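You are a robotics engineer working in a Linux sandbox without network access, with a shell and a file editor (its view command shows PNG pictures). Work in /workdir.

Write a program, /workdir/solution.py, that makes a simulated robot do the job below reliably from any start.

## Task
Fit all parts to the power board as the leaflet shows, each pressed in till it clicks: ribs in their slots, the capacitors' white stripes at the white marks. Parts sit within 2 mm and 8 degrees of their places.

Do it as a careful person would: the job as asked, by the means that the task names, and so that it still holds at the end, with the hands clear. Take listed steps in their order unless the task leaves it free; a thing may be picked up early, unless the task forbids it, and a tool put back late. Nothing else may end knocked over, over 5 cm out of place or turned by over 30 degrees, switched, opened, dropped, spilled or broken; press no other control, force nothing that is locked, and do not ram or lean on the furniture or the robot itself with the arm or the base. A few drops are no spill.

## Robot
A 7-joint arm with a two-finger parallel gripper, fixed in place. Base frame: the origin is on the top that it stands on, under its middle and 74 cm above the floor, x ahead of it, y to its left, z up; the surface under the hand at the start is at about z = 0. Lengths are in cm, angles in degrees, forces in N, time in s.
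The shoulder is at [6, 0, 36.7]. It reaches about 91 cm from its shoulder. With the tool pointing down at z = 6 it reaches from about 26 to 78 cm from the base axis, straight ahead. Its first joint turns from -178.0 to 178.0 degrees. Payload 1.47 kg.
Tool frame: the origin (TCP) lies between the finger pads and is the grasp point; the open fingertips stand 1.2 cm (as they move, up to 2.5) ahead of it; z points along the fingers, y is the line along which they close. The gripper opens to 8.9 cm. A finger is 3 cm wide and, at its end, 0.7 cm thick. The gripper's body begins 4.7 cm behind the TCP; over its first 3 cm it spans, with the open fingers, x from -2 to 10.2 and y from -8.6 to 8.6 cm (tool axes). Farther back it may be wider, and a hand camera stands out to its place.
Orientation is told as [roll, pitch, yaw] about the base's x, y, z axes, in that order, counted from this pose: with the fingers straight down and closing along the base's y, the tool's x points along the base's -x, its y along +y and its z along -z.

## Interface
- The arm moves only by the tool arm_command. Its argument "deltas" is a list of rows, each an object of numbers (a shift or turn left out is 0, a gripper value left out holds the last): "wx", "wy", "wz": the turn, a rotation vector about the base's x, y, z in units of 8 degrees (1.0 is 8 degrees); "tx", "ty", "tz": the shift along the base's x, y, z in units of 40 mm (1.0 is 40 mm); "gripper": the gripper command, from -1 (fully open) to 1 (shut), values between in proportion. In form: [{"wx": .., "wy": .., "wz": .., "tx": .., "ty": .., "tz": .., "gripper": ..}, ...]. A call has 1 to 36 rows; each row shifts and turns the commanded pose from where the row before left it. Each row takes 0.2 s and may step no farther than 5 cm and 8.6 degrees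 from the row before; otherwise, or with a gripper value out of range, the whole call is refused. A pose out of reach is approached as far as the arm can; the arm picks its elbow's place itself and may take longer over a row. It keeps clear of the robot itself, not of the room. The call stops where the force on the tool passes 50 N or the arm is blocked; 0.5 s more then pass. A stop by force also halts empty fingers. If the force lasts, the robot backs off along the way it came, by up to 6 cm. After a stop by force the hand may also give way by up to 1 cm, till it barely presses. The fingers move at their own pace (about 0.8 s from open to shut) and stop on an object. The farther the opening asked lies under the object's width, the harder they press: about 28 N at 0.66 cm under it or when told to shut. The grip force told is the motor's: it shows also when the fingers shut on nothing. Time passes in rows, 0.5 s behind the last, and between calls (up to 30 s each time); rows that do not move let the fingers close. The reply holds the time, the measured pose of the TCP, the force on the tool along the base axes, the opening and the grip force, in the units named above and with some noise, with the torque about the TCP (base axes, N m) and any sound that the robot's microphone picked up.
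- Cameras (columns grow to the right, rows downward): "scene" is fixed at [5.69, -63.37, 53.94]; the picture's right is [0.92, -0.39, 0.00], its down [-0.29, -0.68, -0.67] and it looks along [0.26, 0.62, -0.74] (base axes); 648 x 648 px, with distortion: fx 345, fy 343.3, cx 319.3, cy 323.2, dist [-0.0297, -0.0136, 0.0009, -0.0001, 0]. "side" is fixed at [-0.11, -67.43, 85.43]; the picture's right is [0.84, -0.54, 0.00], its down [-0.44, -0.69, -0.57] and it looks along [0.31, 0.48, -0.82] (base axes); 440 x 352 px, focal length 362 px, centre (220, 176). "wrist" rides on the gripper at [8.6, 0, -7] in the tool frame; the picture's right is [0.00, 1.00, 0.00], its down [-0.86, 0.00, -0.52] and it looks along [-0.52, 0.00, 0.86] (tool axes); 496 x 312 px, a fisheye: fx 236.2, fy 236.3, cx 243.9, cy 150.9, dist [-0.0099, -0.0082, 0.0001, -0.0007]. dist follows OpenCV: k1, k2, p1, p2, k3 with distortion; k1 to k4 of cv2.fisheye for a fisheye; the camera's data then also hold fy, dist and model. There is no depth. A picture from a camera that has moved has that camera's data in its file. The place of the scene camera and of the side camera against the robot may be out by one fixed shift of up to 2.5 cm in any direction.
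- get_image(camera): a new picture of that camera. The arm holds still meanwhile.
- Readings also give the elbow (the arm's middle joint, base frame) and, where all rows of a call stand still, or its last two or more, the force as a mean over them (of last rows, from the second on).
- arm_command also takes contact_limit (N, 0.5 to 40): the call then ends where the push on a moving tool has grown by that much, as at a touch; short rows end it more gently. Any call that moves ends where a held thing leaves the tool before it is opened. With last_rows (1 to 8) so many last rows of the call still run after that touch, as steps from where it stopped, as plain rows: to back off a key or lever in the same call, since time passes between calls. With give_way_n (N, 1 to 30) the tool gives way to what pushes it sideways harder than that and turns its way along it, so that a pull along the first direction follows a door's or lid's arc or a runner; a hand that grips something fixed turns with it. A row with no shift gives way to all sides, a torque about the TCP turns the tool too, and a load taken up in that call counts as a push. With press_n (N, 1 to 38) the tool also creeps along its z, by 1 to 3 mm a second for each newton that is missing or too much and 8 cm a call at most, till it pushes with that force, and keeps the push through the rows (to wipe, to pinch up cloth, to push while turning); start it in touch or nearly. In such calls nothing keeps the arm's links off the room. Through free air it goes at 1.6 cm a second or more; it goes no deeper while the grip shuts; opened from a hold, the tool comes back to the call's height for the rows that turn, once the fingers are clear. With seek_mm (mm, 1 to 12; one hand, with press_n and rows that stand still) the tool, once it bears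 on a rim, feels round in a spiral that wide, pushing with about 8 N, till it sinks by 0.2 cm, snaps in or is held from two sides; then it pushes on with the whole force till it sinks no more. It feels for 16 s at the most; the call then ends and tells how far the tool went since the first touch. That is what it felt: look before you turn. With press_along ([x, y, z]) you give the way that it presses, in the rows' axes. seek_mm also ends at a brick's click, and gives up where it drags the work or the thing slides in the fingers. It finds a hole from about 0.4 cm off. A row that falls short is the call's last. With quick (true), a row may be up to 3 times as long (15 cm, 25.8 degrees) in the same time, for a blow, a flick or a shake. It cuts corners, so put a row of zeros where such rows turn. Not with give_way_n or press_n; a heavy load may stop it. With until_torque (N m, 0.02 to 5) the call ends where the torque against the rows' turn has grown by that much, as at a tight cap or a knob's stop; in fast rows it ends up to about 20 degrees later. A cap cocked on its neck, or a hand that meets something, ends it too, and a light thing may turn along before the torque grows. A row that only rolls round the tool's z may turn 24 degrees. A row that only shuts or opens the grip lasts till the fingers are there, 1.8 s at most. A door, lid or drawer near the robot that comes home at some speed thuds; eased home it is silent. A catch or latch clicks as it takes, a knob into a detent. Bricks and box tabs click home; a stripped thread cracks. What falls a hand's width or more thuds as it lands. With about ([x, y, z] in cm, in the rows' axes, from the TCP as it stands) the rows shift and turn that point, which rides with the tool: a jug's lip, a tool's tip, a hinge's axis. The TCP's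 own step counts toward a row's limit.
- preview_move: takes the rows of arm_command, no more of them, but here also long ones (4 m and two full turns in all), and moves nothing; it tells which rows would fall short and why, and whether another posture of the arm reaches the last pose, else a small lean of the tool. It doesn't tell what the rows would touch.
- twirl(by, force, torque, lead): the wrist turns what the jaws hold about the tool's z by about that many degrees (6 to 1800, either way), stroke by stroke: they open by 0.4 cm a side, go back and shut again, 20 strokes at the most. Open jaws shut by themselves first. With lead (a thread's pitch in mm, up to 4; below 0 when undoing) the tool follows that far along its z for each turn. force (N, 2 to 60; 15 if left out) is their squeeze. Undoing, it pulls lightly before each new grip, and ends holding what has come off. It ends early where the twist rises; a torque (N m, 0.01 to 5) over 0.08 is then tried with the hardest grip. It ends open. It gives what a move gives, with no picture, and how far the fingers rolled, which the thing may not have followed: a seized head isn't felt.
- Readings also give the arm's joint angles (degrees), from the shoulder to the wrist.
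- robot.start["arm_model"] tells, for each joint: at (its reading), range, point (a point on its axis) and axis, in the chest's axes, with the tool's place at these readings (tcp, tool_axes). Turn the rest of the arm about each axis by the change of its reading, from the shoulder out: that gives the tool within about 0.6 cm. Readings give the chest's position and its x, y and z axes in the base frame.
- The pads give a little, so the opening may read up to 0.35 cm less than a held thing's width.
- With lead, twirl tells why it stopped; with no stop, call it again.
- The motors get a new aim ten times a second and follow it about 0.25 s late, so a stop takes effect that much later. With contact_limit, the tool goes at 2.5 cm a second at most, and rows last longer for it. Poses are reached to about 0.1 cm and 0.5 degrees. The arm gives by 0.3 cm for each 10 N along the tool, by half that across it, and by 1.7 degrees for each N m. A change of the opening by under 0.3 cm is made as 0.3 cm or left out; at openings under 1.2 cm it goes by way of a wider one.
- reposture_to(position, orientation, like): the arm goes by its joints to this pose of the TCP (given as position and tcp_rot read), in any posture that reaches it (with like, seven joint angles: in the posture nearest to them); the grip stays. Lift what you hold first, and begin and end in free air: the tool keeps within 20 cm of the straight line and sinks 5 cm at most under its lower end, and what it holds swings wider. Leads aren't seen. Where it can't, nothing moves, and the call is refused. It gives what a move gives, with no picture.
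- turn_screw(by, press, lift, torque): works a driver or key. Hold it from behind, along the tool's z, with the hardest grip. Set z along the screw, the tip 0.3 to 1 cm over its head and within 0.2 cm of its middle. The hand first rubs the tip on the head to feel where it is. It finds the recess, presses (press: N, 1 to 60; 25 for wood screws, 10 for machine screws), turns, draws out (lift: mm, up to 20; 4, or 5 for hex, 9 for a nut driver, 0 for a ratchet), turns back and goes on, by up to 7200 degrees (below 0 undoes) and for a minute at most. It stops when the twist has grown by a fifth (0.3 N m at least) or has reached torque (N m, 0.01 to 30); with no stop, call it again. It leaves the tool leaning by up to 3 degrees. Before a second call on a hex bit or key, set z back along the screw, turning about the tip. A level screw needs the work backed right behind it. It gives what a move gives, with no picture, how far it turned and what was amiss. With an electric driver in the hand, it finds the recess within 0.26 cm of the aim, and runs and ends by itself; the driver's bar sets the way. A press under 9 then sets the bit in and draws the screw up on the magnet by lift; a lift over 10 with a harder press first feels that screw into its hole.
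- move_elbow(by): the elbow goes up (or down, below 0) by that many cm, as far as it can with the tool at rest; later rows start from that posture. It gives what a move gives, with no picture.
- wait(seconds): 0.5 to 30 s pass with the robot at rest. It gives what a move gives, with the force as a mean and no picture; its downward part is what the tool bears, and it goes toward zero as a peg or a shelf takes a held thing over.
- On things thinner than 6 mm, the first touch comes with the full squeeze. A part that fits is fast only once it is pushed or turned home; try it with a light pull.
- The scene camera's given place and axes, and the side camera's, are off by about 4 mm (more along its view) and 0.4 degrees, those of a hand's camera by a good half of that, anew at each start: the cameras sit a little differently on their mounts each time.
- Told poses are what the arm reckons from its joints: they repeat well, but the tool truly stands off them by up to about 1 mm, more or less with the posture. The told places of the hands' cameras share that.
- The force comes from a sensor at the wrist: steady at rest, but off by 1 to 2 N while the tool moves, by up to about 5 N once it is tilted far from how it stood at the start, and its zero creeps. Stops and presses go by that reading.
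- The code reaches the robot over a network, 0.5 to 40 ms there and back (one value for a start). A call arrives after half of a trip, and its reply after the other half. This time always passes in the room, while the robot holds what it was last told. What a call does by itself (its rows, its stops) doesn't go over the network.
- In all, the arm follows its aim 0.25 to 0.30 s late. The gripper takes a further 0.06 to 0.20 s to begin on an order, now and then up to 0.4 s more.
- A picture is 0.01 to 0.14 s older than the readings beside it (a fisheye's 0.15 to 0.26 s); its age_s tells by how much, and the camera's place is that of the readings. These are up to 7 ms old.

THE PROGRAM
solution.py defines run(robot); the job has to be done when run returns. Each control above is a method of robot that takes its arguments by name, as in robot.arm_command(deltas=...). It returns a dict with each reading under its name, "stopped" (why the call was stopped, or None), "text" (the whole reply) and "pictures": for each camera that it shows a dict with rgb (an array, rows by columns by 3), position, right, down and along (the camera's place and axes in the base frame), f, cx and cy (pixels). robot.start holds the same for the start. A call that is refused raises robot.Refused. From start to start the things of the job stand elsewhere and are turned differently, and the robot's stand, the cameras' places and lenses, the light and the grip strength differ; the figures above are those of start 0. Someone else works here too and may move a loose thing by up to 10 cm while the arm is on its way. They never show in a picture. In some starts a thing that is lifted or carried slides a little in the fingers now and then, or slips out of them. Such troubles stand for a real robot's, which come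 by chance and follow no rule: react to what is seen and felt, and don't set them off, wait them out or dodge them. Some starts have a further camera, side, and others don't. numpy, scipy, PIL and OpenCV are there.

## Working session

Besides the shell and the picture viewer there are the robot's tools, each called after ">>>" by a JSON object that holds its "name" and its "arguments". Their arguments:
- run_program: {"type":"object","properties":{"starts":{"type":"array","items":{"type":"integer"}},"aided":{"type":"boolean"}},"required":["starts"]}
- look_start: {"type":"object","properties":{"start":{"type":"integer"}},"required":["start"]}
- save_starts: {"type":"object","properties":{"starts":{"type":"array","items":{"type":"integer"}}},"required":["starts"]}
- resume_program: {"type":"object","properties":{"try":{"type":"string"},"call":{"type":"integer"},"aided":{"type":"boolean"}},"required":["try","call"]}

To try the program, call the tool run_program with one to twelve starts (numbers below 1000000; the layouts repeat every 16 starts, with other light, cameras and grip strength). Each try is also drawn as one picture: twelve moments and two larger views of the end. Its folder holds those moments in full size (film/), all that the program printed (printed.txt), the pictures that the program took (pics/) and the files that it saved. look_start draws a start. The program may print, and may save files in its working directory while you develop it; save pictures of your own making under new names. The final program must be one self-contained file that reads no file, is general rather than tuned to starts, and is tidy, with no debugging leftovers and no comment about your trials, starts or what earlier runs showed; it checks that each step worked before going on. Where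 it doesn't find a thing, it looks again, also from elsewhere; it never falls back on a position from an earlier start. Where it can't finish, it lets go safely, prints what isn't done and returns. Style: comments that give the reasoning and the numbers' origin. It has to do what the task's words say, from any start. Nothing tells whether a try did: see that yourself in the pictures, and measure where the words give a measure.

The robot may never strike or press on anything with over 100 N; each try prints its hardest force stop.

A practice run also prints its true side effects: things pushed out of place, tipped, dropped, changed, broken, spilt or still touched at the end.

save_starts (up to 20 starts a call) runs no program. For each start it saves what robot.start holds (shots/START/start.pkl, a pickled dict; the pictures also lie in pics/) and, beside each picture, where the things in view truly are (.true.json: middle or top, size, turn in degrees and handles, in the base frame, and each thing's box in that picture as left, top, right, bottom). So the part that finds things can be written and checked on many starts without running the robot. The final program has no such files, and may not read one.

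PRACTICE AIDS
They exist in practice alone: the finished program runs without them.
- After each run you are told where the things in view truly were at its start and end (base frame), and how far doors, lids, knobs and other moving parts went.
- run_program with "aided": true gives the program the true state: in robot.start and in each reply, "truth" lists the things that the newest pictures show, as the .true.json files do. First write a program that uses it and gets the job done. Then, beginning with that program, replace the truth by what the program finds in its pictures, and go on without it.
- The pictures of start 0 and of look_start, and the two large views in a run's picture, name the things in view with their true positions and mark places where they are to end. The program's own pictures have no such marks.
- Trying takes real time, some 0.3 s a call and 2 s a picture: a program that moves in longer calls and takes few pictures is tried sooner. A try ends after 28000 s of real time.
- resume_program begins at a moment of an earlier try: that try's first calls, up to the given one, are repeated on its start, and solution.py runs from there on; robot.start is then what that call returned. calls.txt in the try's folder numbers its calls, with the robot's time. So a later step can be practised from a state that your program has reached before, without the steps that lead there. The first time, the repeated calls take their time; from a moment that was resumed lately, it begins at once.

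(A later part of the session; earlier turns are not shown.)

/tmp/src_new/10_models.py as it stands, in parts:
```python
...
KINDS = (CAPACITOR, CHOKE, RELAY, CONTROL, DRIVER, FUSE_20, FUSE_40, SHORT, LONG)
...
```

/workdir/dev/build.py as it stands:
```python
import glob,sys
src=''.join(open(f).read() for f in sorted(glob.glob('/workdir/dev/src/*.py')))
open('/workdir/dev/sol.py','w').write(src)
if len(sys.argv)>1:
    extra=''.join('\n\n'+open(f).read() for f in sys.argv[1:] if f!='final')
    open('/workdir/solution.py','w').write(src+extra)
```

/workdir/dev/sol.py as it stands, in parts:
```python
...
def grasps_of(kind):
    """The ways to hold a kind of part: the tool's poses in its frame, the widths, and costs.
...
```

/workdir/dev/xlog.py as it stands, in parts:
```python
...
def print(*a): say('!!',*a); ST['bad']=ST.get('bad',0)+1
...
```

```bash
cd /workdir/dev; cat src/60_hand.py src/70_job.py
```

```text
# ------------------------------------------------------------------------- handling

class Hand:
    """Takes, carries, sets down and presses. hold: the held part's pose in the tool frame.
    doubt: by how much its height may be off, once it has slid. origin: where it was taken from.
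    share: how badly it fitted the last picture."""

    def __init__(self, bench):
        self.bench, self.arm, self.eye = bench, bench.arm, bench.eye
        self.part = self.hold = self.width = self.doubt = self.origin = self.share = None

    def holds(self):
        return self.part is not None and self.arm.width > max(0.5 * self.width, self.width - 0.6)

    def last_look(self, part):
        """The shift to where the part is seen from just over it; it may have been moved meanwhile."""
        view, others = self.eye.snap(), self.bench.solids(without=part)
        matches = watching([view], part.kind, part.T, others, 0.05, 0.6)
        if not matches:
            return 0 * Z
        fit = align(matches, part.T, CLOSING_IN, (part.T, UNTURNED))
        shift, aside = weighed(view, part.T[:3, 3], fit.T[:3, 3], np.diag([0.15, 0.15, 0.04]) ** 2)
        # A part in its place gives a share under 0.55 and lies under 0.4 aside. One that
        # has been found there again after such a doubt just shows badly from here.
        lenience = 0.15 * part.doubted
        if fit.share > 0.6 + lenience or fit.edges < 0.38 - lenience or aside > 0.45 + lenience:
            part.doubted += 1
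            raise Moved("it isn't where it was")
        standing = part.kind in TERMINALS and lean(part.T[:3, 2]) < 20
        if standing and screws_seen([view], part.kind, fit.T, others) < -0.05:
            raise Trouble("it stands on its head")
        return shift * [1, 1, 0]

    def grasp(self, move):
        arm, bench, part = self.arm, self.bench, move.part
        tool = part.T @ move.G
        rise = rise_from(part, tool)
        arm.opening = opening_for(move.width, move.margin)
        arm.travel(shifted(tool, rise), bench.room())
        part.T = shifted(part.T, self.last_look(part))
        tool = part.T @ move.G
        arm.must(arm.glide(shifted(tool, 0.8 * rise), rest=1))
        part.studied = False
        if arm.glide(tool, pace=0.5, contact_limit=6, rest=1):
            raise Trouble("the fingers met something")
        arm.settle(tool)
        arm.set_opening(max(move.width - 1.1, 0))      # that's the full squeeze, but they can't slam shut
        if abs(arm.width - move.width) > 0.3 + 0.03 * move.width:
            gripped = arm.width
            arm.set_opening(max(opening_for(move.width, move.margin), gripped + 0.4))
            raise Trouble(f"the grip is {gripped:.2f} wide, not {move.width:.2f}")
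        # The pads centre it and square it up; what is off in their plane stays so.
        planned, axis = inverse(move.G), move.G[2, :3] * (part.kind is CAPACITOR)
        off = offset(inverse(arm.tool) @ part.T, planned)
        bench.parts.remove(part)
        self.part, self.width, self.doubt, self.share = part, arm.width, 0, 1
        self.set_hold(nudged(planned, off * [1, 0, 1, 0, 1, 0] + np.r_[0, 0, 0, axis * (axis @ off[3:])]))

    def take(self, move):
        arm, part = self.arm, move.part
        self.grasp(move)
        self.origin = self.bench.nest_at(part.T[:3, 3], [part.kind]) or Goal(part.T)
        self.origin.T = part.T
        limit = 35 if self.origin.fixture is BOARD else 14      # a socket grips, and the board is fixed
        arm.must(arm.glide(shifted(arm.aim, 2.4 * Z), pace=0.4, contact_limit=limit, rest=1))

    def set_hold(self, hold):
        self.hold, self.arm.load = hold, carry(hold, self.part.kind.points)

    def check_hold(self, view):
        """See how the part sits in the fingers: it may have slid down or tipped in the pads' plane.
        A single picture easily mistakes how it's tipped, so only a clear gain counts for that."""
        if not self.holds():
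            raise Trouble("it has slipped out")
        kind, tool = self.part.kind, self.arm.tool
        T, axes, up = tool @ self.hold, tool[:3, :3], way_out(tool)
        matches = watching([view], kind, T, self.bench.solids(), 0.05, 2.4)
        starts = [shifted(T, -slide * up) for slide in (0, 0.7, 1.4, 2.1)]
        fit = min((align(matches, start, CLOSING_IN, (start, UNTURNED)) for start in starts),
                  key=lambda fit: fit.left + 0.5 * np.sum(np.cross(up, (fit.T - T)[:3, 3]) ** 2))
        tipped = align(matches, fit.T, CLOSING_IN, (fit.T, belief([0.5, 0.5, 0.5, 0.05, 15, 0.05], axes)))
        rotation = T[:3, :3]
        if apart(tipped.T, T)[1] > 10 and tipped.left < 0.8 * fit.left:
            fit, rotation = tipped, tipped.T[:3, :3]
        before, self.share = self.share, fit.share
        if fit.share > max(FITS, before + 0.3):
            raise Trouble("it has been wrenched round in the fingers")
        gripped = axes @ np.diag([0.12, 0.02, 0.12]) ** 2 @ axes.T
        shift, aside = weighed(view, T[:3, 3], fit.T[:3, 3], gripped)
        slide = weighed(view, T[:3, 3], fit.T[:3, 3], 3 * gripped + np.outer(up, up))[0]
        slid = aside > 0.28 and slide @ up < -0.25
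        # A slide must explain the picture clearly better than any shift at the old height does.
        as_high = belief([0.2, 0.2, 0.005, 0.05, 0.05, 0.05])
        mistaken = slid and fit.left > 0.88 * align(matches, T, CLOSING_IN, (T, as_high)).left
        # A card shows only its edge, which tells less than the look before the grasp did.
        if fit.share < FITS + 0.12 and not mistaken and (slid or kind not in CARDS):
            self.set_hold(inverse(tool) @ pose(T[:3, 3] + (slide if slid else shift), rotation))
            self.doubt = max(self.doubt, 0.4 * slid)

    def check_socket(self, view, goal):
        """The goal as this picture shows it, which cancels the arm's own error at this posture."""
        place, at = self.bench.places[goal.fixture], goal.socket.floor[:3, 3]
        near = Model(goal.fixture.frame + [solid for socket in goal.fixture.sockets
                                           if across(socket.floor[:3, 3], at) < 7.5 for solid in socket.solids])
        others = self.bench.solids(without=goal.fixture) + moved(self.part.kind.solids, self.arm.tool @ self.hold)
        match = Match(view, near, place, others, slack=1)
        steady = belief([0.15, 0.15, 0.03, 0.05, 0.05, 0.3])
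        fit, other = (align([match], T, CLOSING_IN[1:], (T, steady), edges_only=True)
                      for T in (place, match.slid_into_place(place, 0.8)))
        fit = other if other.edges > fit.edges + 0.04 else fit
        if goal.fixture is not BOARD and fit.edges < 0.3:       # in its place it gives over 0.4
            raise Moved("the block isn't where it was")
        T = fit.T @ inverse(place) @ goal.T
        return shifted(goal.T, (T - goal.T)[:3, 3] * [1, 1, 0])

    def approach(self, goal):
        """Bring the part down on its goal till it touches; gives the goal's pose as seen from there."""
        arm, room = self.arm, self.bench.room()
        rim = goal.socket.kind.depth if goal.socket else 0
        arm.travel(shifted(goal.T, (rim + 1.5) * Z) @ inverse(self.hold), room)
        for _ in range(3):
            view, before, arm.zero = self.eye.snap(), self.hold, arm.force
            self.check_hold(view)
            T = self.check_socket(view, goal) if goal.socket else goal.T
            shift, tip = apart(self.hold, before)
            if shift < 0.3 and tip < 4:
                break
            arm.must(arm.glide(shifted(T, (rim + 1.5) * Z) @ inverse(self.hold), rest=1))
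        if not room.takes_hand((T @ inverse(self.hold))[None], self.width, self.width + 0.3, 0)[0]:
            raise Trouble("the way it sits in the fingers leaves them no room")
        over = shifted(T, (rim + 0.5) * Z) @ inverse(self.hold)
        if not arm.glide(over, pace=0.4, contact_limit=4, rest=1):
            arm.settle(over)
            arm.glide(shifted(arm.aim, -(rim + 1.3) * Z), pace=0.15, contact_limit=3)
        if not self.holds():
            raise Trouble("it has slipped out")
        return T

    def height_over(self, T):
        return (self.arm.tool @ self.hold)[2, 3] - T[2, 3]

    def works_in(self, T, force, width):
        """Whether a part that has touched a socket gets inside: pushed straight, else by feeling
        round, width mm wide. Inside, it rests on the catch, at most 0.7 over its seat."""
        arm, clicks, touched = self.arm, self.arm.clicks, self.height_over(T)
        arm.press(force)
        low_enough = np.clip(touched - 0.3, 0.4 - self.doubt, 0.72 + self.doubt)
        inside = arm.clicks > clicks or self.height_over(T) < low_enough
        if not inside:
            sank = "sank" in (arm.press(force, seek_mm=width) or "")
            inside = arm.clicks > clicks or self.height_over(T) < (1.0 if sank else 0.72) + self.doubt * sank
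        arm.press(1)
        return inside

    def enter(self, goal):
        """Bring the part into its socket or nest, or on to the table; gives the goal's true pose.
        A block stands loose, and a hard push or a wide spiral would drag it along."""
        arm, kind, clicks = self.arm, self.part.kind, self.arm.clicks
        for force, width in ((14, 3), (14, 5), (14, 7)) if goal.final else ((6, 2), (6, 3), (6, 3)):
            T = self.approach(goal)
            # It touches too early if it has slid down in the fingers unseen.
            self.doubt = np.clip(self.height_over(T) - kind.depth, self.doubt, 0.8)
            if not goal.final and self.height_over(T) < (0.7 if goal.socket else 2.5):
                return T
            if goal.socket and (arm.clicks > clicks or self.works_in(T, force, width)):
                return T
            arm.must(arm.glide(shifted(arm.aim, (kind.depth + 1 - self.height_over(T)) * Z), pace=0.5))
        raise Trouble("it doesn't go down there")

    def set_down(self, goal):
        part = self.part
        part.T = self.enter(goal)
        # A part that was misread touches down too early or too late. What stands flat stays
        # as it's put; in a nest it may lean, and on its side it may roll.
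        part.sure &= abs(self.height_over(part.T)) < 0.3
        part.studied = part.sure and goal.T[2, 2] > 0.99 and not goal.socket
        part.doubted = 0
        self.let_go()

    def let_go(self):
        """Open as far as there is room, and rise."""
        arm, rise = self.arm, 5 * way_out(self.arm.tool)
        if self.part:
            rise = rise_from(self.part, arm.tool)
            margin = margins_at(self.bench.room(), arm.tool[None], np.round([arm.width], 1))[0]
            arm.set_opening(opening_for(arm.width, margin))
            self.bench.parts.append(self.part)
        self.part = arm.load = None
        arm.glide(shifted(arm.aim, rise), pace=0.8, rest=1)

    def insert(self, goal):
        """Into the board's socket, and home. At 25 to 33 N a part slides in the grip; what
        needs more is pressed with the fingertips."""
        arm, part, clicks = self.arm, self.part, self.arm.clicks
        T = self.enter(goal)
        if arm.clicks == clicks:
            arm.bear_down(38, (T @ inverse(self.hold))[2, 3] - 0.15)
        part.T = self.bench.places[BOARD] @ goal.socket.seat
        self.let_go()
        if arm.clicks == clicks and not self.press_home(part):
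            raise Trouble("it doesn't go home")
        part.socket = goal.socket

    def press_home(self, part):
        """Press on its top with the shut fingertips (a card's edge must lie across their seam).
        Tells whether it's home: it clicks, or its top is felt to be where it belongs."""
        arm, room, clicks = self.arm, self.bench.room(without=[part]), self.arm.clicks
        top = carry(part.T, part.kind.half[2] * Z)
        yaws = (90, 270, 60, 120, 240, 300) if part.kind in CARDS else range(0, 360, 30)
        tools = np.array([pose(top + tip_reach(0) * Z, part.T[:3, :3] @ turn(Z, yaw) @ DOWN) for yaw in yaws])
        costs = tightness(margins_at(room, tools, np.zeros(len(tools))))
        costs += [arm.chain.best(tool, room, arm.joints)[1] for tool in tools]
        tool = tools[costs.argmin()]
        arm.set_opening(0)
        arm.travel(shifted(tool, 1.8 * Z), self.bench.room())
        arm.settle(shifted(tool, 1.8 * Z))
        arm.zero = arm.force
        there = bool(arm.glide(shifted(arm.aim, -2.2 * Z), pace=0.2, contact_limit=3))
        if there:
            arm.bear_down(42, tool[2, 3] - 0.4)
        home = there and (arm.clicks > clicks or abs(arm.tool[2, 3] - tool[2, 3]) < 0.25)
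        arm.glide(shifted(arm.aim, 3 * Z), pace=0.8, rest=1)
        return home

    def slide(self, slide):
        arm = self.arm
        arm.set_opening(slide.opening)
        arm.travel(shifted(slide.first, 5 * Z), self.bench.room())
        if not arm.glide(slide.first, pace=0.5, contact_limit=4, rest=1):
            arm.set_opening(0)
            arm.glide(slide.last, pace=0.5, contact_limit=14, rest=1)
            arm.set_opening(slide.opening)
        back = unit((slide.first - slide.last)[:3, 3]) * (not slide.opening)        # off what has been pushed
        arm.glide(shifted(arm.aim, 6 * Z + back), pace=1.0, rest=1)

    def twist(self, move):
        """Turn a capacitor in its socket."""
        part = move.part
        self.grasp(move)
        part.T = pose(part.T[:3, 3], move.goal.T[:3, :3])
        self.arm.must(self.arm.follow(line(self.arm.aim, part.T @ inverse(self.hold), swing=2), rest=2))
        part.T = move.goal.T
        self.let_go()


# ------------------------------------------------------------------------------ job

REACH = 95      # the fingertips get 93 from the shoulder, and a part's end is 2 nearer than its middle


class Job:
    def __init__(self, robot):
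        self.arm = Arm(robot)
        self.bench = Bench(self.arm, Eye(self.arm))
        self.planner, self.hand = Planner(self.bench), Hand(self.bench)

    def examine(self, place, radius=9):
        try:
            self.bench.examine(place, radius)
        except Trouble as trouble:
            print("No close look:", trouble)

    def lead(self, kind):
        """The likeliest blob for a kind of part that hasn't been examined, or None."""
        bench, centre = self.bench, self.bench.places[BOARD][:3, 3]
        blobs = [blob for blob in bench.blobs if blob.hue == kind.hue and across(blob.place, centre) < OURS - 2
                 and np.linalg.norm(blob.place - self.arm.chain.shoulder) < REACH
                 and all(across(blob.place, place) > 3 for place in bench.examined)]

        def promise(blob):
            """What lies far off or stands high is more likely another job's; shade in a fixture looks black."""
            far = across(blob.place, centre)
            foreign = far / 200 + max(far - 44, 0) / 20 + max(blob.place[2] - 3.5, 0) / 10
            shade = blob.hue == "black" and bool(bench.nest_at(blob.place, KINDS) or bench.over_board(blob.place))
            looks = sum(across(blob.place, place) < 3 for place in bench.examined_before)
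            return blob.strength - foreign - 0.2 * (shade + looks)

        return max(blobs, default=None, key=promise)

    def wedged(self, kind):
        """Plain blobs for a kind of part that a close look couldn't make out, and that lie against something."""
        bench = self.bench
        return [blob for blob in bench.blobs if blob.hue == kind.hue and blob.strength > 0.4
                and across(blob.place, bench.places[BOARD][:3, 3]) < 40
                and any(across(blob.place, place) < 3 for place in bench.examined)
                and bench.room(without=[blob]).height(blob.place, 3) > 0]

    def shove(self, thing, place):
        """Slide a part or blob to where it can be got at, and look at it anew; tells whether it could."""
        bench, planner = self.bench, self.planner
        room = bench.room(without=[thing] + [blob for blob in bench.blobs if across(blob.place, place) < 2.5])
        foot = place * [1, 1, 0]
        top = carry(thing.T, thing.kind.points)[:, 2].max() if isinstance(thing, Part) else 2 * place[2]
        slide = drag = planner.drag(foot, room)
        if not drag or across(place, self.arm.chain.shoulder) < 65:
            raised = room.height(place, 1.0) > 0
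            slide = planner.push(foot, room, top) or raised and planner.push(place, room) or drag
        if slide:
            self.hand.slide(slide)
            bench.parts = [part for part in bench.parts if part is not thing]
            bench.blobs = [blob for blob in bench.blobs if blob is not thing] + [Blob("black", slide.end, 1)]
            self.examine(slide.end)
        return bool(slide)

    def choose(self, socket):
        """The best move towards filling a socket. It looks on while what it knows is awkward."""
        bench, kind, vain, shoves, searches = self.bench, socket.kind, 0, 0, 0
        for _ in range(30):
            parts = [part for part in bench.loose() if part.kind is kind]
            moves = list(filter(None, (self.planner.next_move(part, socket) for part in parts)))
            # What has fallen on the board is in the way, and goes first.
            move = min(moves, default=None,
                       key=lambda m: m.cost + 2 * (not m.part.sure) - 20 * bench.over_board(m.part.T[:3, 3]))
            missing = sum(s.kind is kind for s in BOARD.sockets) - sum(part.kind is kind for part in bench.parts)
            blob = self.lead(kind)
            if not parts and shoves < 2 and any(self.shove(thing, thing.place) for thing in self.wedged(kind)):
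                shoves += 1
            elif missing > 0 and blob and vain < 4 and (move is None or move.cost > 11 and blob.real):
                self.examine(blob.place)
                vain += sum(part.kind is kind for part in bench.loose()) <= len(parts)
            elif move and move.part.studied:
                return move
            elif move:
                move.part.studied = True
                self.examine(move.part.T[:3, 3])
            elif parts:
                move = self.make_room(parts, socket)
                if move:
                    return move
                if shoves > 5 or not any(self.shove(part, part.T[:3, 3]) for part in parts):
                    self.examine(parts[0].T[:3, 3])
                    raise Trouble("the fingers can't get at it")
                shoves += 1
            elif searches < 2:
                bench.search()
                self.examine(carry(bench.places[BOARD], 4 * Z), 15)
                vain, searches = 0, searches + 1
            else:
                break
        raise Trouble("it's nowhere to be seen")

    def make_room(self, parts, socket):
        """A move that takes a neighbour out of the way of one of these parts, or None."""
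        bench = self.bench
        for part in parts:
            place = part.T[:3, 3]
            dubious = [blob for blob in bench.blobs if across(blob.place, place) < 6 or blob.strength < 0.3]
            move = self.planner.next_move(part, socket, dubious)
            if move:
                return move
            for other in sorted(bench.loose(), key=lambda other: across(other.T[:3, 3], place))[1:]:
                if across(other.T[:3, 3], place) < 9 and self.planner.next_move(part, socket, [other]):
                    move = self.planner.lay_aside(other, bench.room(without=[other]))
                    if move:
                        return move
        return None

    def fill(self, socket):
        """Move after move till the socket holds its part; gives that part."""
        hand, stuck = self.hand, 0
        for _ in range(20):
            move = None
            try:
                move = self.choose(socket)
                hand.take(move)
                if move.goal.final:
                    hand.insert(move.goal)
                    return move.part
                hand.set_down(move.goal)
            except Trouble as trouble:
                print(f"{socket.kind.name}: {trouble}")
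                stuck += move is None
                if stuck > 3:
                    break
                if move:
                    self.recover(move, isinstance(trouble, Moved))
        raise Trouble(f"the {socket.kind.name} can't be fitted")

    def empty_hand(self):
        """Put what is held where it's safe, let go, and rise."""
        arm, hand, part = self.arm, self.hand, self.hand.part
        if hand.holds():
            arm.glide(shifted(arm.tool, 2 * Z), pace=0.5, contact_limit=10, rest=1)
            for goal in itertools.islice(self.planner.parkings(part, hand.hold, hand.origin), 3):
                try:
                    hand.set_down(goal)
                except Trouble as trouble:
                    print("Can't put it there:", trouble)
                if not hand.holds():
                    break
            else:
                arm.glide(shifted(arm.tool, -arm.tool[2, 3] * Z), pace=0.5, contact_limit=3)
        if hand.part:
            part.T = arm.tool @ hand.hold
            part.T[2, 3] = min(self.bench.room().height(part.T[:3, 3]), 3) + part.kind.half.min()
        hand.let_go()

    def recover(self, move, moved):
        """Empty the hand and look at what has become of the part; at the whole table,
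        if a block may have been moved."""
        bench, part, held = self.bench, move.part, self.hand.part
        touched = not part.studied
        if touched or not moved:
            self.planner.failed.append(((self.hand.origin.T if held else part.T) @ move.G, move.width))
        self.empty_hand()
        part.sure, part.studied = part.sure and not touched, False
        self.examine(part.T[:3, 3], 12.5)
        if moved and (held or part not in bench.parts and bench.nest_at(part.T[:3, 3], [part.kind])):
            bench.search()

    def align_stripe(self, part):
        """Check a seated capacitor's stripe against the mark, and turn it if it's over 3.5 degrees off."""
        bench, seat = self.bench, part.T
        for _ in range(4):
            try:
                part.T = bench.read_stripe(part)
                if apart(part.T, seat)[1] < 3.5:
                    return
                move = self.planner.seat(part, part.socket, bench.room(without=[part]))
                if move:
                    self.hand.twist(move)
            except Trouble as trouble:
                print("capacitor:", trouble)
                self.hand.let_go()

    def inspect(self):
        """See that every part is still home; feel for those that don't show it plainly."""
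        bench, views = self.bench, []
        for place in carry(bench.places[BOARD], [(-5, 0, 4), (5, 0, 4), (0, 0, 4)]):
            views.append(bench.eye.look_at(place, bench.room(), views, distances=(22, 27)))
        for part in [part for part in bench.parts if part.socket]:
            fit = bench.refit(part, views, 0.3)
            doubtful = fit.share > FITS + 0.15 or apart(fit.T, part.T)[0] > 0.3 or lean(fit.T[:3, 2]) > 3
            if doubtful and not self.hand.press_home(part):
                part.socket, part.sure, part.studied = None, False, False

    def empty_sockets(self):
        return [socket for socket in BOARD.sockets if all(part.socket is not socket for part in self.bench.parts)]

    def run(self):
        self.bench.survey()
        for _ in range(3):
            for socket in self.empty_sockets():
                part = self.fill(socket)
                if part.kind is CAPACITOR:
                    self.align_stripe(part)
            self.inspect()
            if not self.empty_sockets():
                break

    def finish(self):
        """Leave the hand empty and clear, and tell what isn't done."""
        self.empty_hand()
        self.arm.glide(shifted(self.arm.aim, 8 * Z))
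        left = [socket.kind.name for socket in self.empty_sockets()]
        print("Not fitted: " + ", ".join(left) if left else "All parts are fitted.")


def run(robot):
    job = Job(robot)
    try:
        job.run()
    except (Trouble, robot.Refused) as trouble:
        print("Stopped:", trouble)
    job.finish()
```

```bash
cd /workdir/dev; cat src/00_head.py; sed -n 1,140p src/10_models.py; cat t167.py; cat t168.py
```

```text
"""Fit the fifteen parts to the power board, in the leaflet's order.

Everything is found by laying solid models over the hand camera's pictures. A part that
lies on its side is taken with a leaning hand, stood up, and taken anew from above; then
it is set into its socket by sight and touch and pressed till it clicks.
Lengths are in cm, angles in degrees, forces in N. A pose is a 4 x 4 matrix.
"""
import functools
import itertools

import cv2
import numpy as np
from scipy import ndimage
from scipy.spatial.transform import Rotation

X, Y, Z = np.eye(3)
DOWN = np.diag([-1.0, 1.0, -1.0])       # the tool's axes at roll = pitch = yaw = 0


class Trouble(Exception):
    """A step didn't work out; the caller looks again and tries another way."""


class Moved(Trouble):
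    """A thing isn't where it was last seen."""


# ---------------------------------------------------------------------------- poses

def turn(axis, degrees):
    """The rotation matrix about a unit axis."""
    return cv2.Rodrigues(np.radians(degrees) * np.asarray(axis, float))[0]


def pose(at=(0, 0, 0), rotation=None, yaw=0.0):
    T = np.eye(4)
    T[:3, :3] = turn(Z, yaw) if rotation is None else rotation
    T[:3, 3] = at
    return T


def inverse(T):
    return pose(-T[:3, :3].T @ T[:3, 3], T[:3, :3].T)


def carry(T, points):
    return np.asarray(points, float) @ T[:3, :3].T + T[:3, 3]


def shifted(T, by):
    return pose(T[:3, 3] + by, T[:3, :3])


def nudged(T, step):
    """T shifted by step[:3] and turned about its own origin by step[3:] (radians)."""
    return pose(T[:3, 3] + step[:3], cv2.Rodrigues(np.asarray(step[3:], float))[0] @ T[:3, :3])


def offset(A, B):
    """The step that nudges B to A."""
    return np.r_[A[:3, 3] - B[:3, 3], Rotation.from_matrix(A[:3, :3] @ B[:3, :3].T).as_rotvec()]


def apart(A, B):
    """Distance and angle between two poses."""
    step = offset(A, B)
    return np.linalg.norm(step[:3]), np.degrees(np.linalg.norm(step[3:]))


def unit(v):
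    return v / np.maximum(np.linalg.norm(v, axis=-1, keepdims=True), 1e-9)


def heading(v):
    return np.degrees(np.arctan2(v[1], v[0]))


def between(a, b):
    """The angle between two directions."""
    return np.degrees(np.arccos(np.clip(np.sum(unit(a) * unit(b), -1), -1, 1)))


def lean(v):
    return between(v, Z)


def across(a, b):
    """The distance between two places, as seen from above."""
    return np.linalg.norm(np.subtract(a, b)[..., :2], axis=-1)


def levelled(T):
    return pose(T[:3, 3] * [1, 1, 0], yaw=heading(T[:3, 0]))


CORNERS = np.array(list(itertools.product((-1.0, 1.0), repeat=3)))
QUARTER_TURNS = np.round(Rotation.create_group("O").as_matrix())    # the 24 of a cube


# --------------------------------------------------------------------------- models
# The sizes were measured in close pictures of the things. Colours are as the camera
# shows them on a face turned to the light, in a picture where the table reads TABLE.

TABLE = np.array([120.0, 134.0, 152.0])
BLACK, WHITE, METAL = (50, 50, 54), (225, 225, 222), (175, 178, 184)
GREY, NEST, RESIST, COPPER = (150, 153, 168), (122, 124, 138), (45, 100, 65), (180, 110, 50)
BLUE, GREEN, RED = (45, 70, 170), (70, 170, 85), (175, 48, 52)
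ORANGE, YELLOW = (225, 115, 42), (215, 190, 45)


class Solid:
    """A box or, with a bore, a tube round its own z (a cylinder if the bore is 0)."""

    def __init__(self, T, half, colour, bore=None):
        self.T, self.half, self.colour, self.bore = T, np.array(half, float), colour, bore
        self.turned = not np.allclose(T[:3, :3], np.eye(3))

    def placed(self, T):
        return Solid(T @ self.T, self.half, self.colour, self.bore)

    def hit(self, origin, rays):
        """For rays (3 x ...) from an origin: how far each goes, and which face it meets."""
        o = [origin[k] - self.T[k, 3] for k in range(3)]
        if self.turned:
            R = self.T[:3, :3].astype(np.float32)
            o = [sum(R[j, k] * o[j] for j in range(3)) for k in range(3)]
            rays = np.tensordot(R.T, rays, 1)
        o = [np.float32(v) for v in o]
        half = self.half.astype(np.float32)
        near, far = [], []
        for k in (range(3) if self.bore is None else (2,)):
            per = 1 / (rays[k] + np.float32(1e-12))
            mid, span = -o[k] * per, half[k] * np.abs(per)
            near.append(mid - span)
            far.append(mid + span)
        if self.bore is None:
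            t = np.maximum(np.maximum(near[0], near[1]), near[2])
            met = t < np.minimum(np.minimum(far[0], far[1]), far[2])
            face = np.where(t == near[2], 2, t == near[1])
        else:
            flat = rays[0] ** 2 + rays[1] ** 2 + np.float32(1e-12)
            mid = -(o[0] * rays[0] + o[1] * rays[1]) / flat
            miss = (o[0] * rays[1] - o[1] * rays[0]) ** 2 / flat     # squared, from the axis
            if np.all(flat < 1e-9):
                mid, miss = near[0], o[0] ** 2 + o[1] ** 2
            outer = np.sqrt(np.maximum(half[0] ** 2 - miss, 0) / flat)
            inner = np.sqrt(np.maximum(np.float32(self.bore) ** 2 - miss, 0) / flat)
            t = np.maximum(near[0], mid - outer)
            in_bore = np.abs(t - mid) < inner
            face = np.where(in_bore, 1, 2 * (t == near[0]))
            t = np.where(in_bore, mid + inner, t)
            met = t < np.minimum(far[0], mid + outer)
        return np.where(met & (t > 0), t, np.float32(np.inf)), face


def box(x, y, z, colour):
    """A box; each extent is a pair (from, to) or half a width about 0."""
    low, high = np.array([(-e, e) if np.isscalar(e) else e for e in (x, y, z)], float).T
    return Solid(pose((low + high) / 2), np.abs(high - low) / 2, colour)


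def tube(x, y, z, radius, colour, bore=0.0):
    return Solid(pose((x, y, (z[0] + z[1]) / 2)), (radius, radius, (z[1] - z[0]) / 2), colour, bore)


def moved(solids, T):
    return [s.placed(T) for s in solids]


def skin(solids, spacing):
    """Points all over the outside of the solids' boxes."""
    points = []
    for s in solids:
        grid = np.array(list(itertools.product(*[np.linspace(-1, 1, int(2 * h / spacing) + 2) for h in s.half])))
        grid = grid[np.abs(grid).max(1) > 0.999]
        if s.bore is not None:
            grid[:, :2] /= np.maximum(np.hypot(grid[:, :1], grid[:, 1:2]), 1)
        points.append(carry(s.T, grid * s.half))
    return np.vstack(points)


class Model:
    """Solids, with a number and a colour for each one's three faces."""

    def __init__(self, solids):
        self.solids = solids
        self.corners = np.array([carry(s.T, CORNERS * s.half) for s in solids])
        self.faces = np.arange(3 * len(solids)).reshape(-1, 3)
        self.colours = np.repeat([s.colour for s in solids], 3, axis=0).astype(np.float32)


BANDS = 4       # a lying capacitor's side has so many shades, from its flank to its crest


class Kind(Model):
    """A kind of part. Its origin is its middle (ribs aside), z is up and a rib is at +y.

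    half: half its size. hue: the colour that gives it away, that of its first solid, whose
    middle is core. foot: half the size of what goes into a socket, and how deep it goes.
    rib: the rib's x. twofold: it fits either way round.
    """

    def __init__(self, name, half, hue, solids, foot, rib=None, twofold=False):
        super().__init__(solids)
        self.name, self.half, self.hue, self.core = name, np.array(half, float), hue, solids[0].T[:3, 3]
        self.points = skin(solids, 0.8)
        self.foot, self.depth, self.rib, self.twofold = foot[:2], foot[2], rib, twofold
        # On so small a thing, faces of one colour that look the same way are equally bright.
        sorts = [(solid.colour, solid.bore is None) for solid in solids]
        self.faces = self.faces[[sorts.index(sort) for sort in sorts]]
        self.colours = np.vstack([self.colours, [self.colours[0]] * BANDS])


def capacitor_solids():
    """The sleeve, the lid, the stripe with its tab over the rim and three dashes, and two pins."""
    return [tube(0, 0, (-2.1, 2.42), 1.46, BLUE), tube(0, 0, (-2.1, 2.49), 1.38, BLUE),
            tube(0, 0, (2.4, 2.5), 1.15, METAL),
            box(0.53, (-1.48, -1.3), (-1.95, 2.47), WHITE), box(0.47, (-1.45, -0.85), (2.4, 2.52), WHITE),
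            *[box(0.08, (-1.49, -1.4), (z - 0.28, z + 0.28), BLACK) for z in (-0.95, 0.23, 1.41)],
            *[box(0.09, (y - 0.08, y + 0.08), (-2.5, -2.1), METAL) for y in (-0.5, 0.5)]]


def choke_solids():
    ring = [tube(0, 0, (-0.42, 0.42), 1.72, COPPER, bore=0.84), tube(0, 0, (-0.7, 0.7), 1.6, COPPER, bore=0.8)]
    pins = [box((x - 0.08, x + 0.08), (y - 0.08, y + 0.08), (-2.4, -1.97), METAL)
            for x in (-1.33, 1.33) for y in (-0.41, 0.41)]
    return [*moved(ring, pose((0, 0, 0.6), turn(X, 90))), box(1.88, 1.0, (-1.97, -1.11), BLACK), *pins]


def relay_solids():
    """The case, the rib, four blades, and the lettering on top as three pale strips."""
    blades = [box((x - 0.31, x + 0.31), (y - 0.05, y + 0.05), (-1.9, -0.98), METAL)
              for x in (-0.81, 0.81) for y in (-0.6, 0.6)]
    words = [box(x, y, (1.8, 1.87), (135, 135, 137))
             for x, y in ((0.7, (0.05, 0.38)), ((-1, -0.14), (-0.45, -0.12)), ((0.14, 1), (-0.45, -0.12)))]
    return [box(1.39, 1.19, (-0.98, 1.86), BLACK), box(0.18, (1.1, 1.42), (-0.96, 1.79), WHITE), *blades, *words]

# flat fuse: lay aside, then stand up in a nest
from t147 import *
from t160 import dm
t0=time.time(); print(len(grasps_of(FUSE_40)[0]),'%.1fs'%(time.time()-t0))
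for s in map(int,sys.argv[1:]):
  for k in (9,10,12):
    b,p=state(s,k); P=Planner(b); so=BOARD.sockets[k]; room=b.room(without=[p])
    spot=b.spots(room,p.T[:3,3])[0][0]; p.T=pose(spot+.4*Z,turn(Z,rng.uniform(0,360))@turn(X,90)); o=[]
    for i in range(4):
        t0=time.time(); m=P.next_move(p,so); o.append('%s %.0fs'%(dm(m),time.time()-t0))
        if not m or m.goal.T[2,2]>.9: break
        p.T=m.goal.T
    print(s,k,' || '.join(o),flush=True)
from lg import *
import sys
kind=FUSE_40
T=pose((0,0,kind.half[1]),turn(X,90)); table=Room([]); nest=Room(CARD_BLOCK.hull); S=shifted(CARD_BLOCK.sockets[4].seat,float(sys.argv[1])*Z)
G,w,c=grasps_of(kind); tools=T@G; l0=lean(-tools[:,:3,2]); l1=lean(-G[:,:3,2]); ok=(l0<70)&(l1<80)&(np.abs(tools[:,2,1])<.65)
G,w,c,l0,l1=G[ok],w[ok],c[ok],l0[ok],l1[ok]
m0=margins_at(table,T@G,w); m1=np.maximum(margins_at(nest,S@G,w),margins_at(nest,S@pose(yaw=180)@G,w))
for i in np.flatnonzero(m0>0)[::2]:
    t=T@G[i]; pts=carry(t,hand_points(w[i],w[i]+.8)[0]); j=pts[:,2].argmin(); corner=carry(inverse(T),pts[j])
    print('w %.1f c %.1f lean %.0f->%.0f mg %.2f nest %.2f lowest %.2f corner z %.2f'%(w[i],c[i],l0[i],l1[i],m0[i],m1[i],pts[j,2],corner[2]))
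```

```bash
cd /workdir/dev; sed -n 140,236p src/10_models.py; cat t147.py | head -50; cat > t172.py <<'E'
from lg import *
for kind in KINDS:
    G,w,c=grasps_of(kind)
    ax=np.abs(G[:,:3,1]).argmax(1)
    print(kind.name,[( 'XYZ'[a],float(x),int(((ax==a)&(w==x)).sum()),round(float(c[(ax==a)&(w==x)].min()),1)) for a in range(3) for x in np.unique(w[ax==a])])
E
python3 build.py >/dev/null; python3 t172.py
```

```text
def card_solids(colour):
    """The card, its plug, the chip on its front and the rib on the plug's back."""
    return [box(2.57, 0.1, (-1.07, 2.3), colour), box(2.2, 0.35, (-2.3, -1.07), BLACK),
            box(0.95, (-0.4, 0), (-0.47, 0.73), BLACK), box((-1.35, -1.05), (0.35, 0.55), (-2.3, -1.15), GREY)]


def fuse_solids(colour):
    return [box(1.44, 0.4, (-0.46, 1.7), colour),
            *[box((x - 0.4, x + 0.4), 0.04, (-1.7, -0.46), METAL) for x in (-0.8, 0.8)]]


def terminal_solids(ways):
    """A terminal block has a sunk screw on top and a wire hole in front for each way, 1 apart."""
    solids = [box(0.5 * ways + 0.11, 0.62, 1.48, GREEN), box(0.17, (0.62, 0.85), (-1.42, 1.32), GREEN)]
    for x in np.arange(ways) - (ways - 1) / 2:
        solids += [tube(x, 0, (1.4, 1.51), 0.27, METAL), tube(x, 0, (1.4, 1.49), 0.33, BLACK),
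                   box((x - 0.29, x + 0.29), (-0.63, -0.5), (0.08, 0.84), BLACK)]
    return solids


CAPACITOR = Kind("capacitor", (1.5, 1.5, 2.5), "blue", capacitor_solids(), (1.5, 1.5, 1.33))
CHOKE = Kind("ring choke", (1.9, 1.0, 2.4), "copper", choke_solids(), (1.9, 1.0, 1.07), twofold=True)
RELAY = Kind("relay", (1.4, 1.2, 1.9), "black", relay_solids(), (1.4, 1.2, 1.65), rib=0.0)
CONTROL, DRIVER = (Kind(name, (2.6, 0.35, 2.3), hue, card_solids(colour), (2.2, 0.35, 0.9), rib=-1.2)
                   for name, hue, colour in (("control card", "blue", BLUE), ("driver card", "red", RED)))
FUSE_20, FUSE_40 = (Kind(name, (1.45, 0.4, 1.7), hue, fuse_solids(colour), (1.45, 0.4, 1.86), twofold=True)
                    for name, hue, colour in (("yellow fuse", "yellow", YELLOW), ("orange fuse", "copper", ORANGE)))
SHORT, LONG = (Kind(name, (0.5 * ways + 0.12, 0.65, 1.5), "green", terminal_solids(ways),
                    (0.5 * ways + 0.12, 0.65, 1.08), rib=0.0)
               for name, ways in (("short terminal block", 2), ("long terminal block", 3)))
CARDS, FUSES, TERMINALS = (CONTROL, DRIVER), (FUSE_20, FUSE_40), (SHORT, LONG)
KINDS = (CAPACITOR, CHOKE, RELAY, CONTROL, DRIVER, FUSE_20, FUSE_40, SHORT, LONG)
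HUES = sorted({kind.hue for kind in KINDS}) + ["pure green"]


class Socket:
    """A socket of the board or a nest of a kitting block; floor is its pose in their frame.

    Its walls are 0.2 thick and leave 0.08 of play each side.
    """

    def __init__(self, kind, floor, colour, fitted=True):
        self.kind, self.floor = kind, floor
        self.seat = floor @ pose((0, 0, kind.half[2]))      # the pose of a part that is home
        (a, b), z = np.add(kind.foot, 0.08), (0, kind.depth)
        if kind is CAPACITOR:
            solids = [tube(0, 0, z, a + 0.27, colour, bore=a - 0.02)]
            hull, shade = tube(0, 0, z, a + 0.27, colour), tube(0, 0, (0, 0.02), a, colour)
            marks = [box(0.48, (-1.87, -1.61), (0, z[1] + 0.02), WHITE), box(0.5, (-2.46, -1.94), 0.01, WHITE)]
        else:
            backs = [a] if kind.rib is None else [(-a, kind.rib - 0.21), (kind.rib + 0.21, a)]
            solids = [box((s * a, s * (a + 0.2)), b + 0.2, z, colour) for s in (-1, 1)]
            solids += [box(a, (-b - 0.2, -b), z, colour)] + [box(x, (b, b + 0.2), z, colour) for x in backs]
            hull, shade = box(a + 0.2, b + 0.2, z, colour), box(a, b, 0.02, colour)
            marks = [box(a, b, 0.02, BLACK)]
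            marks += [box((x - 0.25, x + 0.25), 0.1, 0.05, METAL) for x in (-0.46 * a, 0.46 * a)]
        self.solids = moved(solids + (marks if fitted else [shade]), floor)
        self.hull = hull.placed(floor)


class Fixture(Model):
    """The board or a kitting block. Its origin is on the table, under its middle."""

    def __init__(self, name, frame, sockets):
        super().__init__(frame + [solid for socket in sockets for solid in socket.solids])
        self.name, self.frame, self.sockets = name, frame, sockets
        self.hull = frame + [socket.hull for socket in sockets]


def on_board(kind, x, y, colour):
    return Socket(kind, pose((x, y, 2.4)), colour)


def on_block(kind, x, y, yaw=0):
    return Socket(kind, pose((x, y, 0.9), yaw=yaw), NEST, fitted=False)


# The board as the leaflet draws it, capacitors at the back, its sockets in the leaflet's order.
BOARD = Fixture("board", [box(13.4, 8.1, (0, 0.6), METAL), box(12, 7.3, (2.2, 2.4), RESIST),
                          box((-12.95, -11.5), 8.1, (2.2, 2.64), METAL), box((11.5, 12.95), 8.1, (2.2, 2.64), METAL)],
                [*[on_board(CAPACITOR, x, 4.8, BLACK) for x in (-9.2, -5.0, -0.8, 3.4)],
                 on_board(CHOKE, 8.6, 4.8, WHITE),
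                 on_board(RELAY, -8.8, -0.2, BLACK), on_board(RELAY, -4.4, -0.2, BLACK),
                 on_board(CONTROL, 1.4, -0.2, WHITE), on_board(DRIVER, 8.0, -0.2, WHITE),
                 on_board(FUSE_20, -4.4, -3.2, BLACK), on_board(FUSE_40, -9.2, -3.2, BLACK),
                 on_board(FUSE_40, -9.2, -5.9, BLACK), on_board(FUSE_40, -4.4, -5.9, BLACK),
                 on_board(SHORT, 2.2, -4.4, GREEN), on_board(LONG, 8.0, -4.4, GREEN)])
PLATE = box(6.6, 9.2, (0, 0.9), GREY)
RING_BLOCK = Fixture("block with the ring nests", [PLATE],
                     [*[on_block(CAPACITOR, x, y) for x, y in ((-4.2, 6.2), (0, 6.2), (4.2, 6.2), (-4.2, 0))],
                      on_block(CHOKE, 2.15, 0), on_block(RELAY, -2.95, -5.95), on_block(RELAY, 2.95, -5.95, 90)])
CARD_BLOCK = Fixture("block with the cards", [PLATE],
                     [on_block(DRIVER, -3.2, 6.2), on_block(CONTROL, 3.2, 6.2), on_block(FUSE_20, 3.2, 1.9),
                      *[on_block(FUSE_40, x, y) for x, y in ((-3.2, 1.9), (-3.2, -2.2), (3.2, -2.2))],
                      on_block(LONG, -3.2, -6.4), on_block(SHORT, 3.2, -6.4)])
# rest poses of dropped parts on the fixtures (quasi-static descent over the height map) -> drops.pkl
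from t88 import *
rng=np.random.default_rng(1)
def state(s,k):
    "bench with sockets < k filled; gives it and a part for socket k taken out of it"
    b=base(s); mine=None
    for i,so in enumerate(BOARD.sockets[:k+1]):
        ps=[p for p in b.loose() if p.kind is so.kind]
        if not ps: return None,None
        if i<k: ps[0].T=b.places[BOARD]@so.seat; ps[0].socket=so
        else: mine=ps[0]
    return b,mine
def rest(kind,room,xy):
    pts=skin(kind.solids,0.25); R=Rotation.random(random_state=rng).as_matrix(); xy=np.array(xy,float)
    def z(xy,R):
        q=pts@R.T+[*xy,0]; return (room.height(q)-q[:,2]).max()
    h=z(xy,R)
    for i in range(2500):
        f=rng.choice([1,.3]); R2=Rotation.from_rotvec(rng.normal(size=3)*.05*f).as_matrix()@R; xy2=xy+rng.normal(size=2)*.06*f
        h2=z(xy2,R2)
        if h2<h-0.25*np.linalg.norm(xy2-xy)-1e-4: xy,R,h=xy2,R2,h2
    return pose((*xy,h),R)
if __name__=='__main__':
  out=[]
  while len(out)<160:
    s=int(rng.choice([0,1,2,3,5,8,9,11,12,13])); k=int(rng.integers(15)); b,p=state(s,k)
    if b is None: continue
    home=CARD_BLOCK if 7<=k<13 else RING_BLOCK if k<7 else BOARD
    fx=BOARD if rng.random()<.55 else home
    half=(12,7) if fx is BOARD else (6,8.5)
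    room=Room(sum([moved(f.solids,T) for f,T in b.places.items()]+[moved(q.kind.solids,q.T) for q in b.parts if q is not p],[]))
    T=rest(p.kind,room,carry(b.places[fx],(*(rng.uniform(-1,1,2)*half),0))[:2])
    out.append((s,k,fx.name[-5:],T))
  pickle.dump(out,open('drops.pkl','wb'))
capacitor [('X', 2.9, 3636, 0.5), ('Z', 4.6, 724, 2.5), ('Z', 5.0, 1540, 2.7)]
ring choke [('X', 3.4, 588, 2.0), ('X', 3.8, 2408, 1.2), ('Y', 1.4, 1170, 0.6), ('Y', 2.0, 2828, 0.9), ('Z', 4.3, 8, 4.7), ('Z', 4.7, 560, 3.3)]
relay [('X', 2.2, 34, 1.3), ('X', 2.8, 4052, 0.6), ('Y', 1.3, 58, 1.0), ('Y', 2.4, 366, 1.0), ('Y', 2.6, 2312, 0.8), ('Z', 2.8, 60, 5.4), ('Z', 3.8, 3260, 2.1)]
control card [('X', 4.4, 162, 1.9), ('X', 5.1, 3232, 0.7), ('Y', 0.2, 228, 1.0), ('Y', 0.5, 12, 1.0), ('Y', 0.7, 146, 1.0), ('Y', 0.9, 110, 1.9), ('Z', 1.2, 6, 5.4), ('Z', 4.6, 3578, 2.0)]
driver card [('X', 4.4, 162, 1.9), ('X', 5.1, 3232, 0.7), ('Y', 0.2, 228, 1.0), ('Y', 0.5, 12, 1.0), ('Y', 0.7, 146, 1.0), ('Y', 0.9, 110, 1.9), ('Z', 1.2, 6, 5.4), ('Z', 4.6, 3578, 2.0)]
yellow fuse [('X', 2.4, 148, 2.2), ('X', 2.9, 8784, 0.9), ('Y', 0.1, 486, 0.9), ('Y', 0.8, 10624, 0.6), ('Z', 2.2, 56, 5.3), ('Z', 3.4, 7620, 2.2)]
orange fuse [('X', 2.4, 148, 2.2), ('X', 2.9, 8784, 0.9), ('Y', 0.1, 486, 0.9), ('Y', 0.8, 10624, 0.6), ('Z', 2.2, 56, 5.3), ('Z', 3.4, 7620, 2.2)]
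short terminal block [('X', 2.2, 3626, 0.6), ('Y', 1.2, 252, 0.9), ('Y', 1.5, 2880, 0.7), ('Z', 3.0, 3388, 2.3)]
long terminal block [('X', 3.2, 3626, 0.6), ('Y', 1.2, 608, 0.9), ('Y', 1.5, 1984, 0.7), ('Z', 3.0, 3692, 2.1)]
```

```bash
cd /workdir/dev; cat short.sh; ls ../runs | tail -14; ./short.sh 033_start26 | tail -50 | cut -c1-200
```

```text
#!/bin/bash
# short.sh run [from] [to]: the gist of a log
awk -v a=${2:-0} -v b=${3:-99999} '$1>=a && $1<=b' /workdir/runs/$1/log.txt | grep "TAKE\|!!\|CHAOS\|SLIDE\|STOP\|SOCKET" | grep -v "on purpose" | sed 's/TAKE //; s/orange fuse/OF/g; s/yellow fuse/YF/g; s/control card/CC/g; s/driver card/DC/g; s/ terminal block//g; s/capacitor/cap/g; s/cost /c/; s/ lean / /; s/  */ /g; s/\. / /g; s/\.\]/]/g; s/\[ /[/g' | cut -c1-110
032_start113
032_start114
033_start16
033_start17
033_start18
033_start19
033_start21
033_start22
033_start24
033_start25
033_start26
033_start27
033_start28
033_start29
 606 SLIDE [37.37 33.67 2.73][180 0 50] [31.86 38.3 2.73] 0
 634 YF at [30 40 0] c10.5 w 2.9 mg 0.40 0->0 table[34 36] lying
 658 SLIDE [37.37 33.67 2.73][180 0 50] [31.86 38.3 2.73] 0
 687 YF at [30 40 0] c10.5 w 2.9 mg 0.40 0->0 table[34 36] lying
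 712 SLIDE [37.37 33.67 2.73][180 0 50] [31.86 38.3 2.73] 0
 740 YF at [30 40 0] c10.5 w 2.9 mg 0.40 0->0 table[34 36] lying
 764 SLIDE [37.37 33.67 2.73][180 0 50] [31.86 38.3 2.73] 0
 793 YF at [30 40 0] c10.5 w 2.9 mg 0.40 0->0 table[34 36] lying
 816 SLIDE [37.37 33.67 2.73][180 0 50] [31.86 38.3 2.73] 0
 845 YF at [30 40 0] c10.5 w 2.9 mg 0.40 0->0 table[34 36] lying
 869 SLIDE [37.37 33.67 2.73][180 0 50] [31.86 38.3 2.73] 0
 898 YF at [30 40 0] c10.5 w 2.9 mg 0.40 0->0 table[34 36] lying
 922 SLIDE [37.37 33.67 2.73][180 0 50] [31.86 38.3 2.73] 0
 950 YF at [30 40 0] c10.5 w 2.9 mg 0.40 0->0 table[34 36] lying
 975 SLIDE [37.37 33.67 2.73][180 0 50] [31.86 38.3 2.73] 0
1003 YF at [30 40 0] c10.5 w 2.9 mg 0.40 0->0 table[34 36] lying
1027 SLIDE [37.37 33.67 2.73][180 0 50] [31.86 38.3 2.73] 0
1056 YF at [30 40 0] c10.5 w 2.9 mg 0.40 0->0 table[34 36] lying
1080 SLIDE [37.37 33.67 2.73][180 0 50] [31.86 38.3 2.73] 0
1109 YF at [30 41 0] c10.5 w 2.9 mg 0.40 0->0 table[34 36] lying
1133 SLIDE [37.37 33.67 2.73][180 0 50] [31.86 38.3 2.73] 0
1161 YF at [30 40 0] c10.5 w 2.9 mg 0.40 0->0 table[34 36] lying
1185 SLIDE [37.37 33.67 2.73][180 0 50] [31.86 38.3 2.73] 0
1214 YF at [30 40 0] c10.5 w 2.9 mg 0.40 0->0 table[34 36] lying
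1236 SLIDE [37.37 33.67 2.73][180 0 50] [31.86 38.3 2.73] 0
1265 YF at [30 41 0] c10.5 w 2.9 mg 0.40 0->0 table[34 36] lying
1288 SLIDE [37.37 33.67 2.73][180 0 50] [31.86 38.3 2.73] 0
1317 YF at [30 40 0] c10.5 w 2.9 mg 0.40 0->0 table[34 36] lying
1341 SLIDE [37.37 33.67 2.73][180 0 50] [31.86 38.3 2.73] 0
1369 YF at [31 41 0] c10.5 w 2.9 mg 0.40 0->0 table[34 36] lying
1391 SLIDE [37.37 33.67 2.73][180 0 50] [31.86 38.3 2.73] 0
1419 YF at [30 41 0] c10.5 w 2.9 mg 0.40 0->0 table[34 36] lying
1443 SLIDE [37.37 33.67 2.73][180 0 50] [31.86 38.3 2.73] 0
1472 YF at [30 40 0] c10.5 w 2.9 mg 0.40 0->0 table[34 36] lying
1498 !! GIVEN UP the YF can't be fitted
1500 SOCKET 10 OF real 2191
1500 OF at [30 -3 3] c3.0 w 0.8 mg 0.60 0->0 board FINAL
1519 CHAOS DROP OF [33.6 -2.66 11.14]
1543 OF at [27 -1 3] c4.6 w 0.8 mg 0.60 15->15 board FINAL
1591 SOCKET 11 OF real 2261
1591 OF at [23 -6 3] c5.8 w 2.9 mg 0.60 15->15 board FINAL
1608 CHAOS DROP OF [34.66 4.26 9.13]
1662 OF at [29 6 0] c19.3 w 2.9 mg 0.10 30->30 table[30 28] lying
1718 OF at [30 27 0] c11.7 w 2.9 mg 0.40 0->0 table[42 43] lying
1756 OF at [41 43 0] c12.5 w 2.9 mg 0.25 45->45 the cards up
1812 OF at [30 -3 3] c5.4 w 2.9 mg 0.60 8->15 board FINAL
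1851 SOCKET 12 OF real 2472
1851 long at [33 6 1] c14.2 w 3.0 mg 0.40 13->0 table[40 27] lying
1913 OF at [33 2 0] c18.2 w 2.9 mg 0.10 30->30 table[30 28] lying
1969 OF at [30 28 0] c11.7 w 2.9 mg 0.40 0->0 table[42 43] lying
```

```bash
cd /workdir/dev; ./short.sh 033_start26 0 640 | tail -14 | cut -c1-200; timeout 500 python3 t167.py 10 2>&1 | cut -c1-330; cat t160.py | head -30
```

```text
 153 CHAOS DROP CC [28.79 -13.41 6.86]
 239 CC at [30 -18 0] c16.4 w 4.4 mg 0.25 14->15 table[68 29] lying
 299 CC at [68 29 3] c9.2 w 5.1 mg 0.25 65->30 table[34 36] up
 341 CC at [34 36 2] c1.2 w 0.2 mg 0.60 0->0 board FINAL
 378 SOCKET 8 DC real 809
 378 DC at [34 -6 3] c3.2 w 0.2 mg 0.60 0->0 board FINAL
 412 SOCKET 9 YF real 842
 412 YF at [26 -8 3] c4.8 w 0.8 mg 0.60 15->15 board FINAL
 432 CHAOS DROP YF [34.59 0.03 8.31]
 506 YF at [32 2 1] c16.7 w 2.9 mg 0.10 28->15 table[34 36] lying
 552 SLIDE [37.37 33.67 2.73][180 0 50] [31.86 38.3 2.73] 0
 583 YF at [31 40 0] c10.5 w 2.9 mg 0.40 0->0 table[34 36] lying
 606 SLIDE [37.37 33.67 2.73][180 0 50] [31.86 38.3 2.73] 0
 634 YF at [30 40 0] c10.5 w 2.9 mg 0.40 0->0 table[34 36] lying
27718 1.9s
10 9 cost 11.2 w 2.9 mg 0.40 lean 0->0 table [32. 29.  0.] lying yaw -0 goalcost 1.1 2s || cost 15.3 w 2.9 mg 0.25 lean 60->30  the cards [26. -8.  3.] up goalcost 5.0 0s
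10 10 cost 11.3 w 2.9 mg 0.40 lean 0->0 table [32. 29.  0.] lying yaw -45 goalcost 1.0 0s || cost 12.7 w 2.9 mg 0.25 lean 45->45  the cards [30. -3.  3.] up goalcost 2.0 0s
10 12 cost 12.6 w 2.9 mg 0.25 lean 45->45  the cards [30. -3.  3.] up goalcost 2.0 0s
from lg import *
import sys,time
def dm(m):
    if not m: return None
    t0,t1=m.part.T@m.G,m.goal.T@m.G
    return 'cost %.1f w %.1f mg %.2f lean %.0f->%.0f %s %s %s goalcost %.1f'%(m.cost,m.width,m.margin,lean(-t0[:3,2]),lean(-t1[:3,2]),m.goal.fixture.name[-10:] if m.goal.fixture else 'table',m.goal.T[:3,3].round(0),'FINAL' if m.goal.final else 'up' if m.goal.T[2,2]>.9 else 'lying yaw %.0f'%heading(m.goal.T[:3,2]),m.goal.cost)
if __name__=='__main__':
  for run,n in (('032_start100',380),('032_start100',383)):
    b=bench(run,n); P=Planner(b)
    p=min(b.loose(),key=lambda p:across(p.T[:3,3],(49,-16,0))); print(p.T.round(2),heading(p.T[:3,2]))
    room=b.room(without=[p])
    print('stand',dm(P.choose(p,P.stands(p,room),room,base=4)))
    print('aside',dm(P.lay_aside(p,room)))
    G,w,c=grasps_on(p); tools=p.T@G; l0=lean(-tools[:,:3,2]); l1=lean(-G[:,:3,2]); ok=(l0<70)&(l1<70)&(np.abs(tools[:,2,1])<.65)
    mg=margins_at(room,tools[ok],w[ok])
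    for t,ww,cc,a,bb,m in zip(tools[ok],w[ok],c[ok],l0[ok],l1[ok],mg):
        if m>0: print('  w %.1f c %.1f lean %.0f->%.0f mg %.2f effort %.1f'%(ww,cc,a,bb,m,P.effort(t,room)),t[:3,3]-p.T[:3,3])
    break
```

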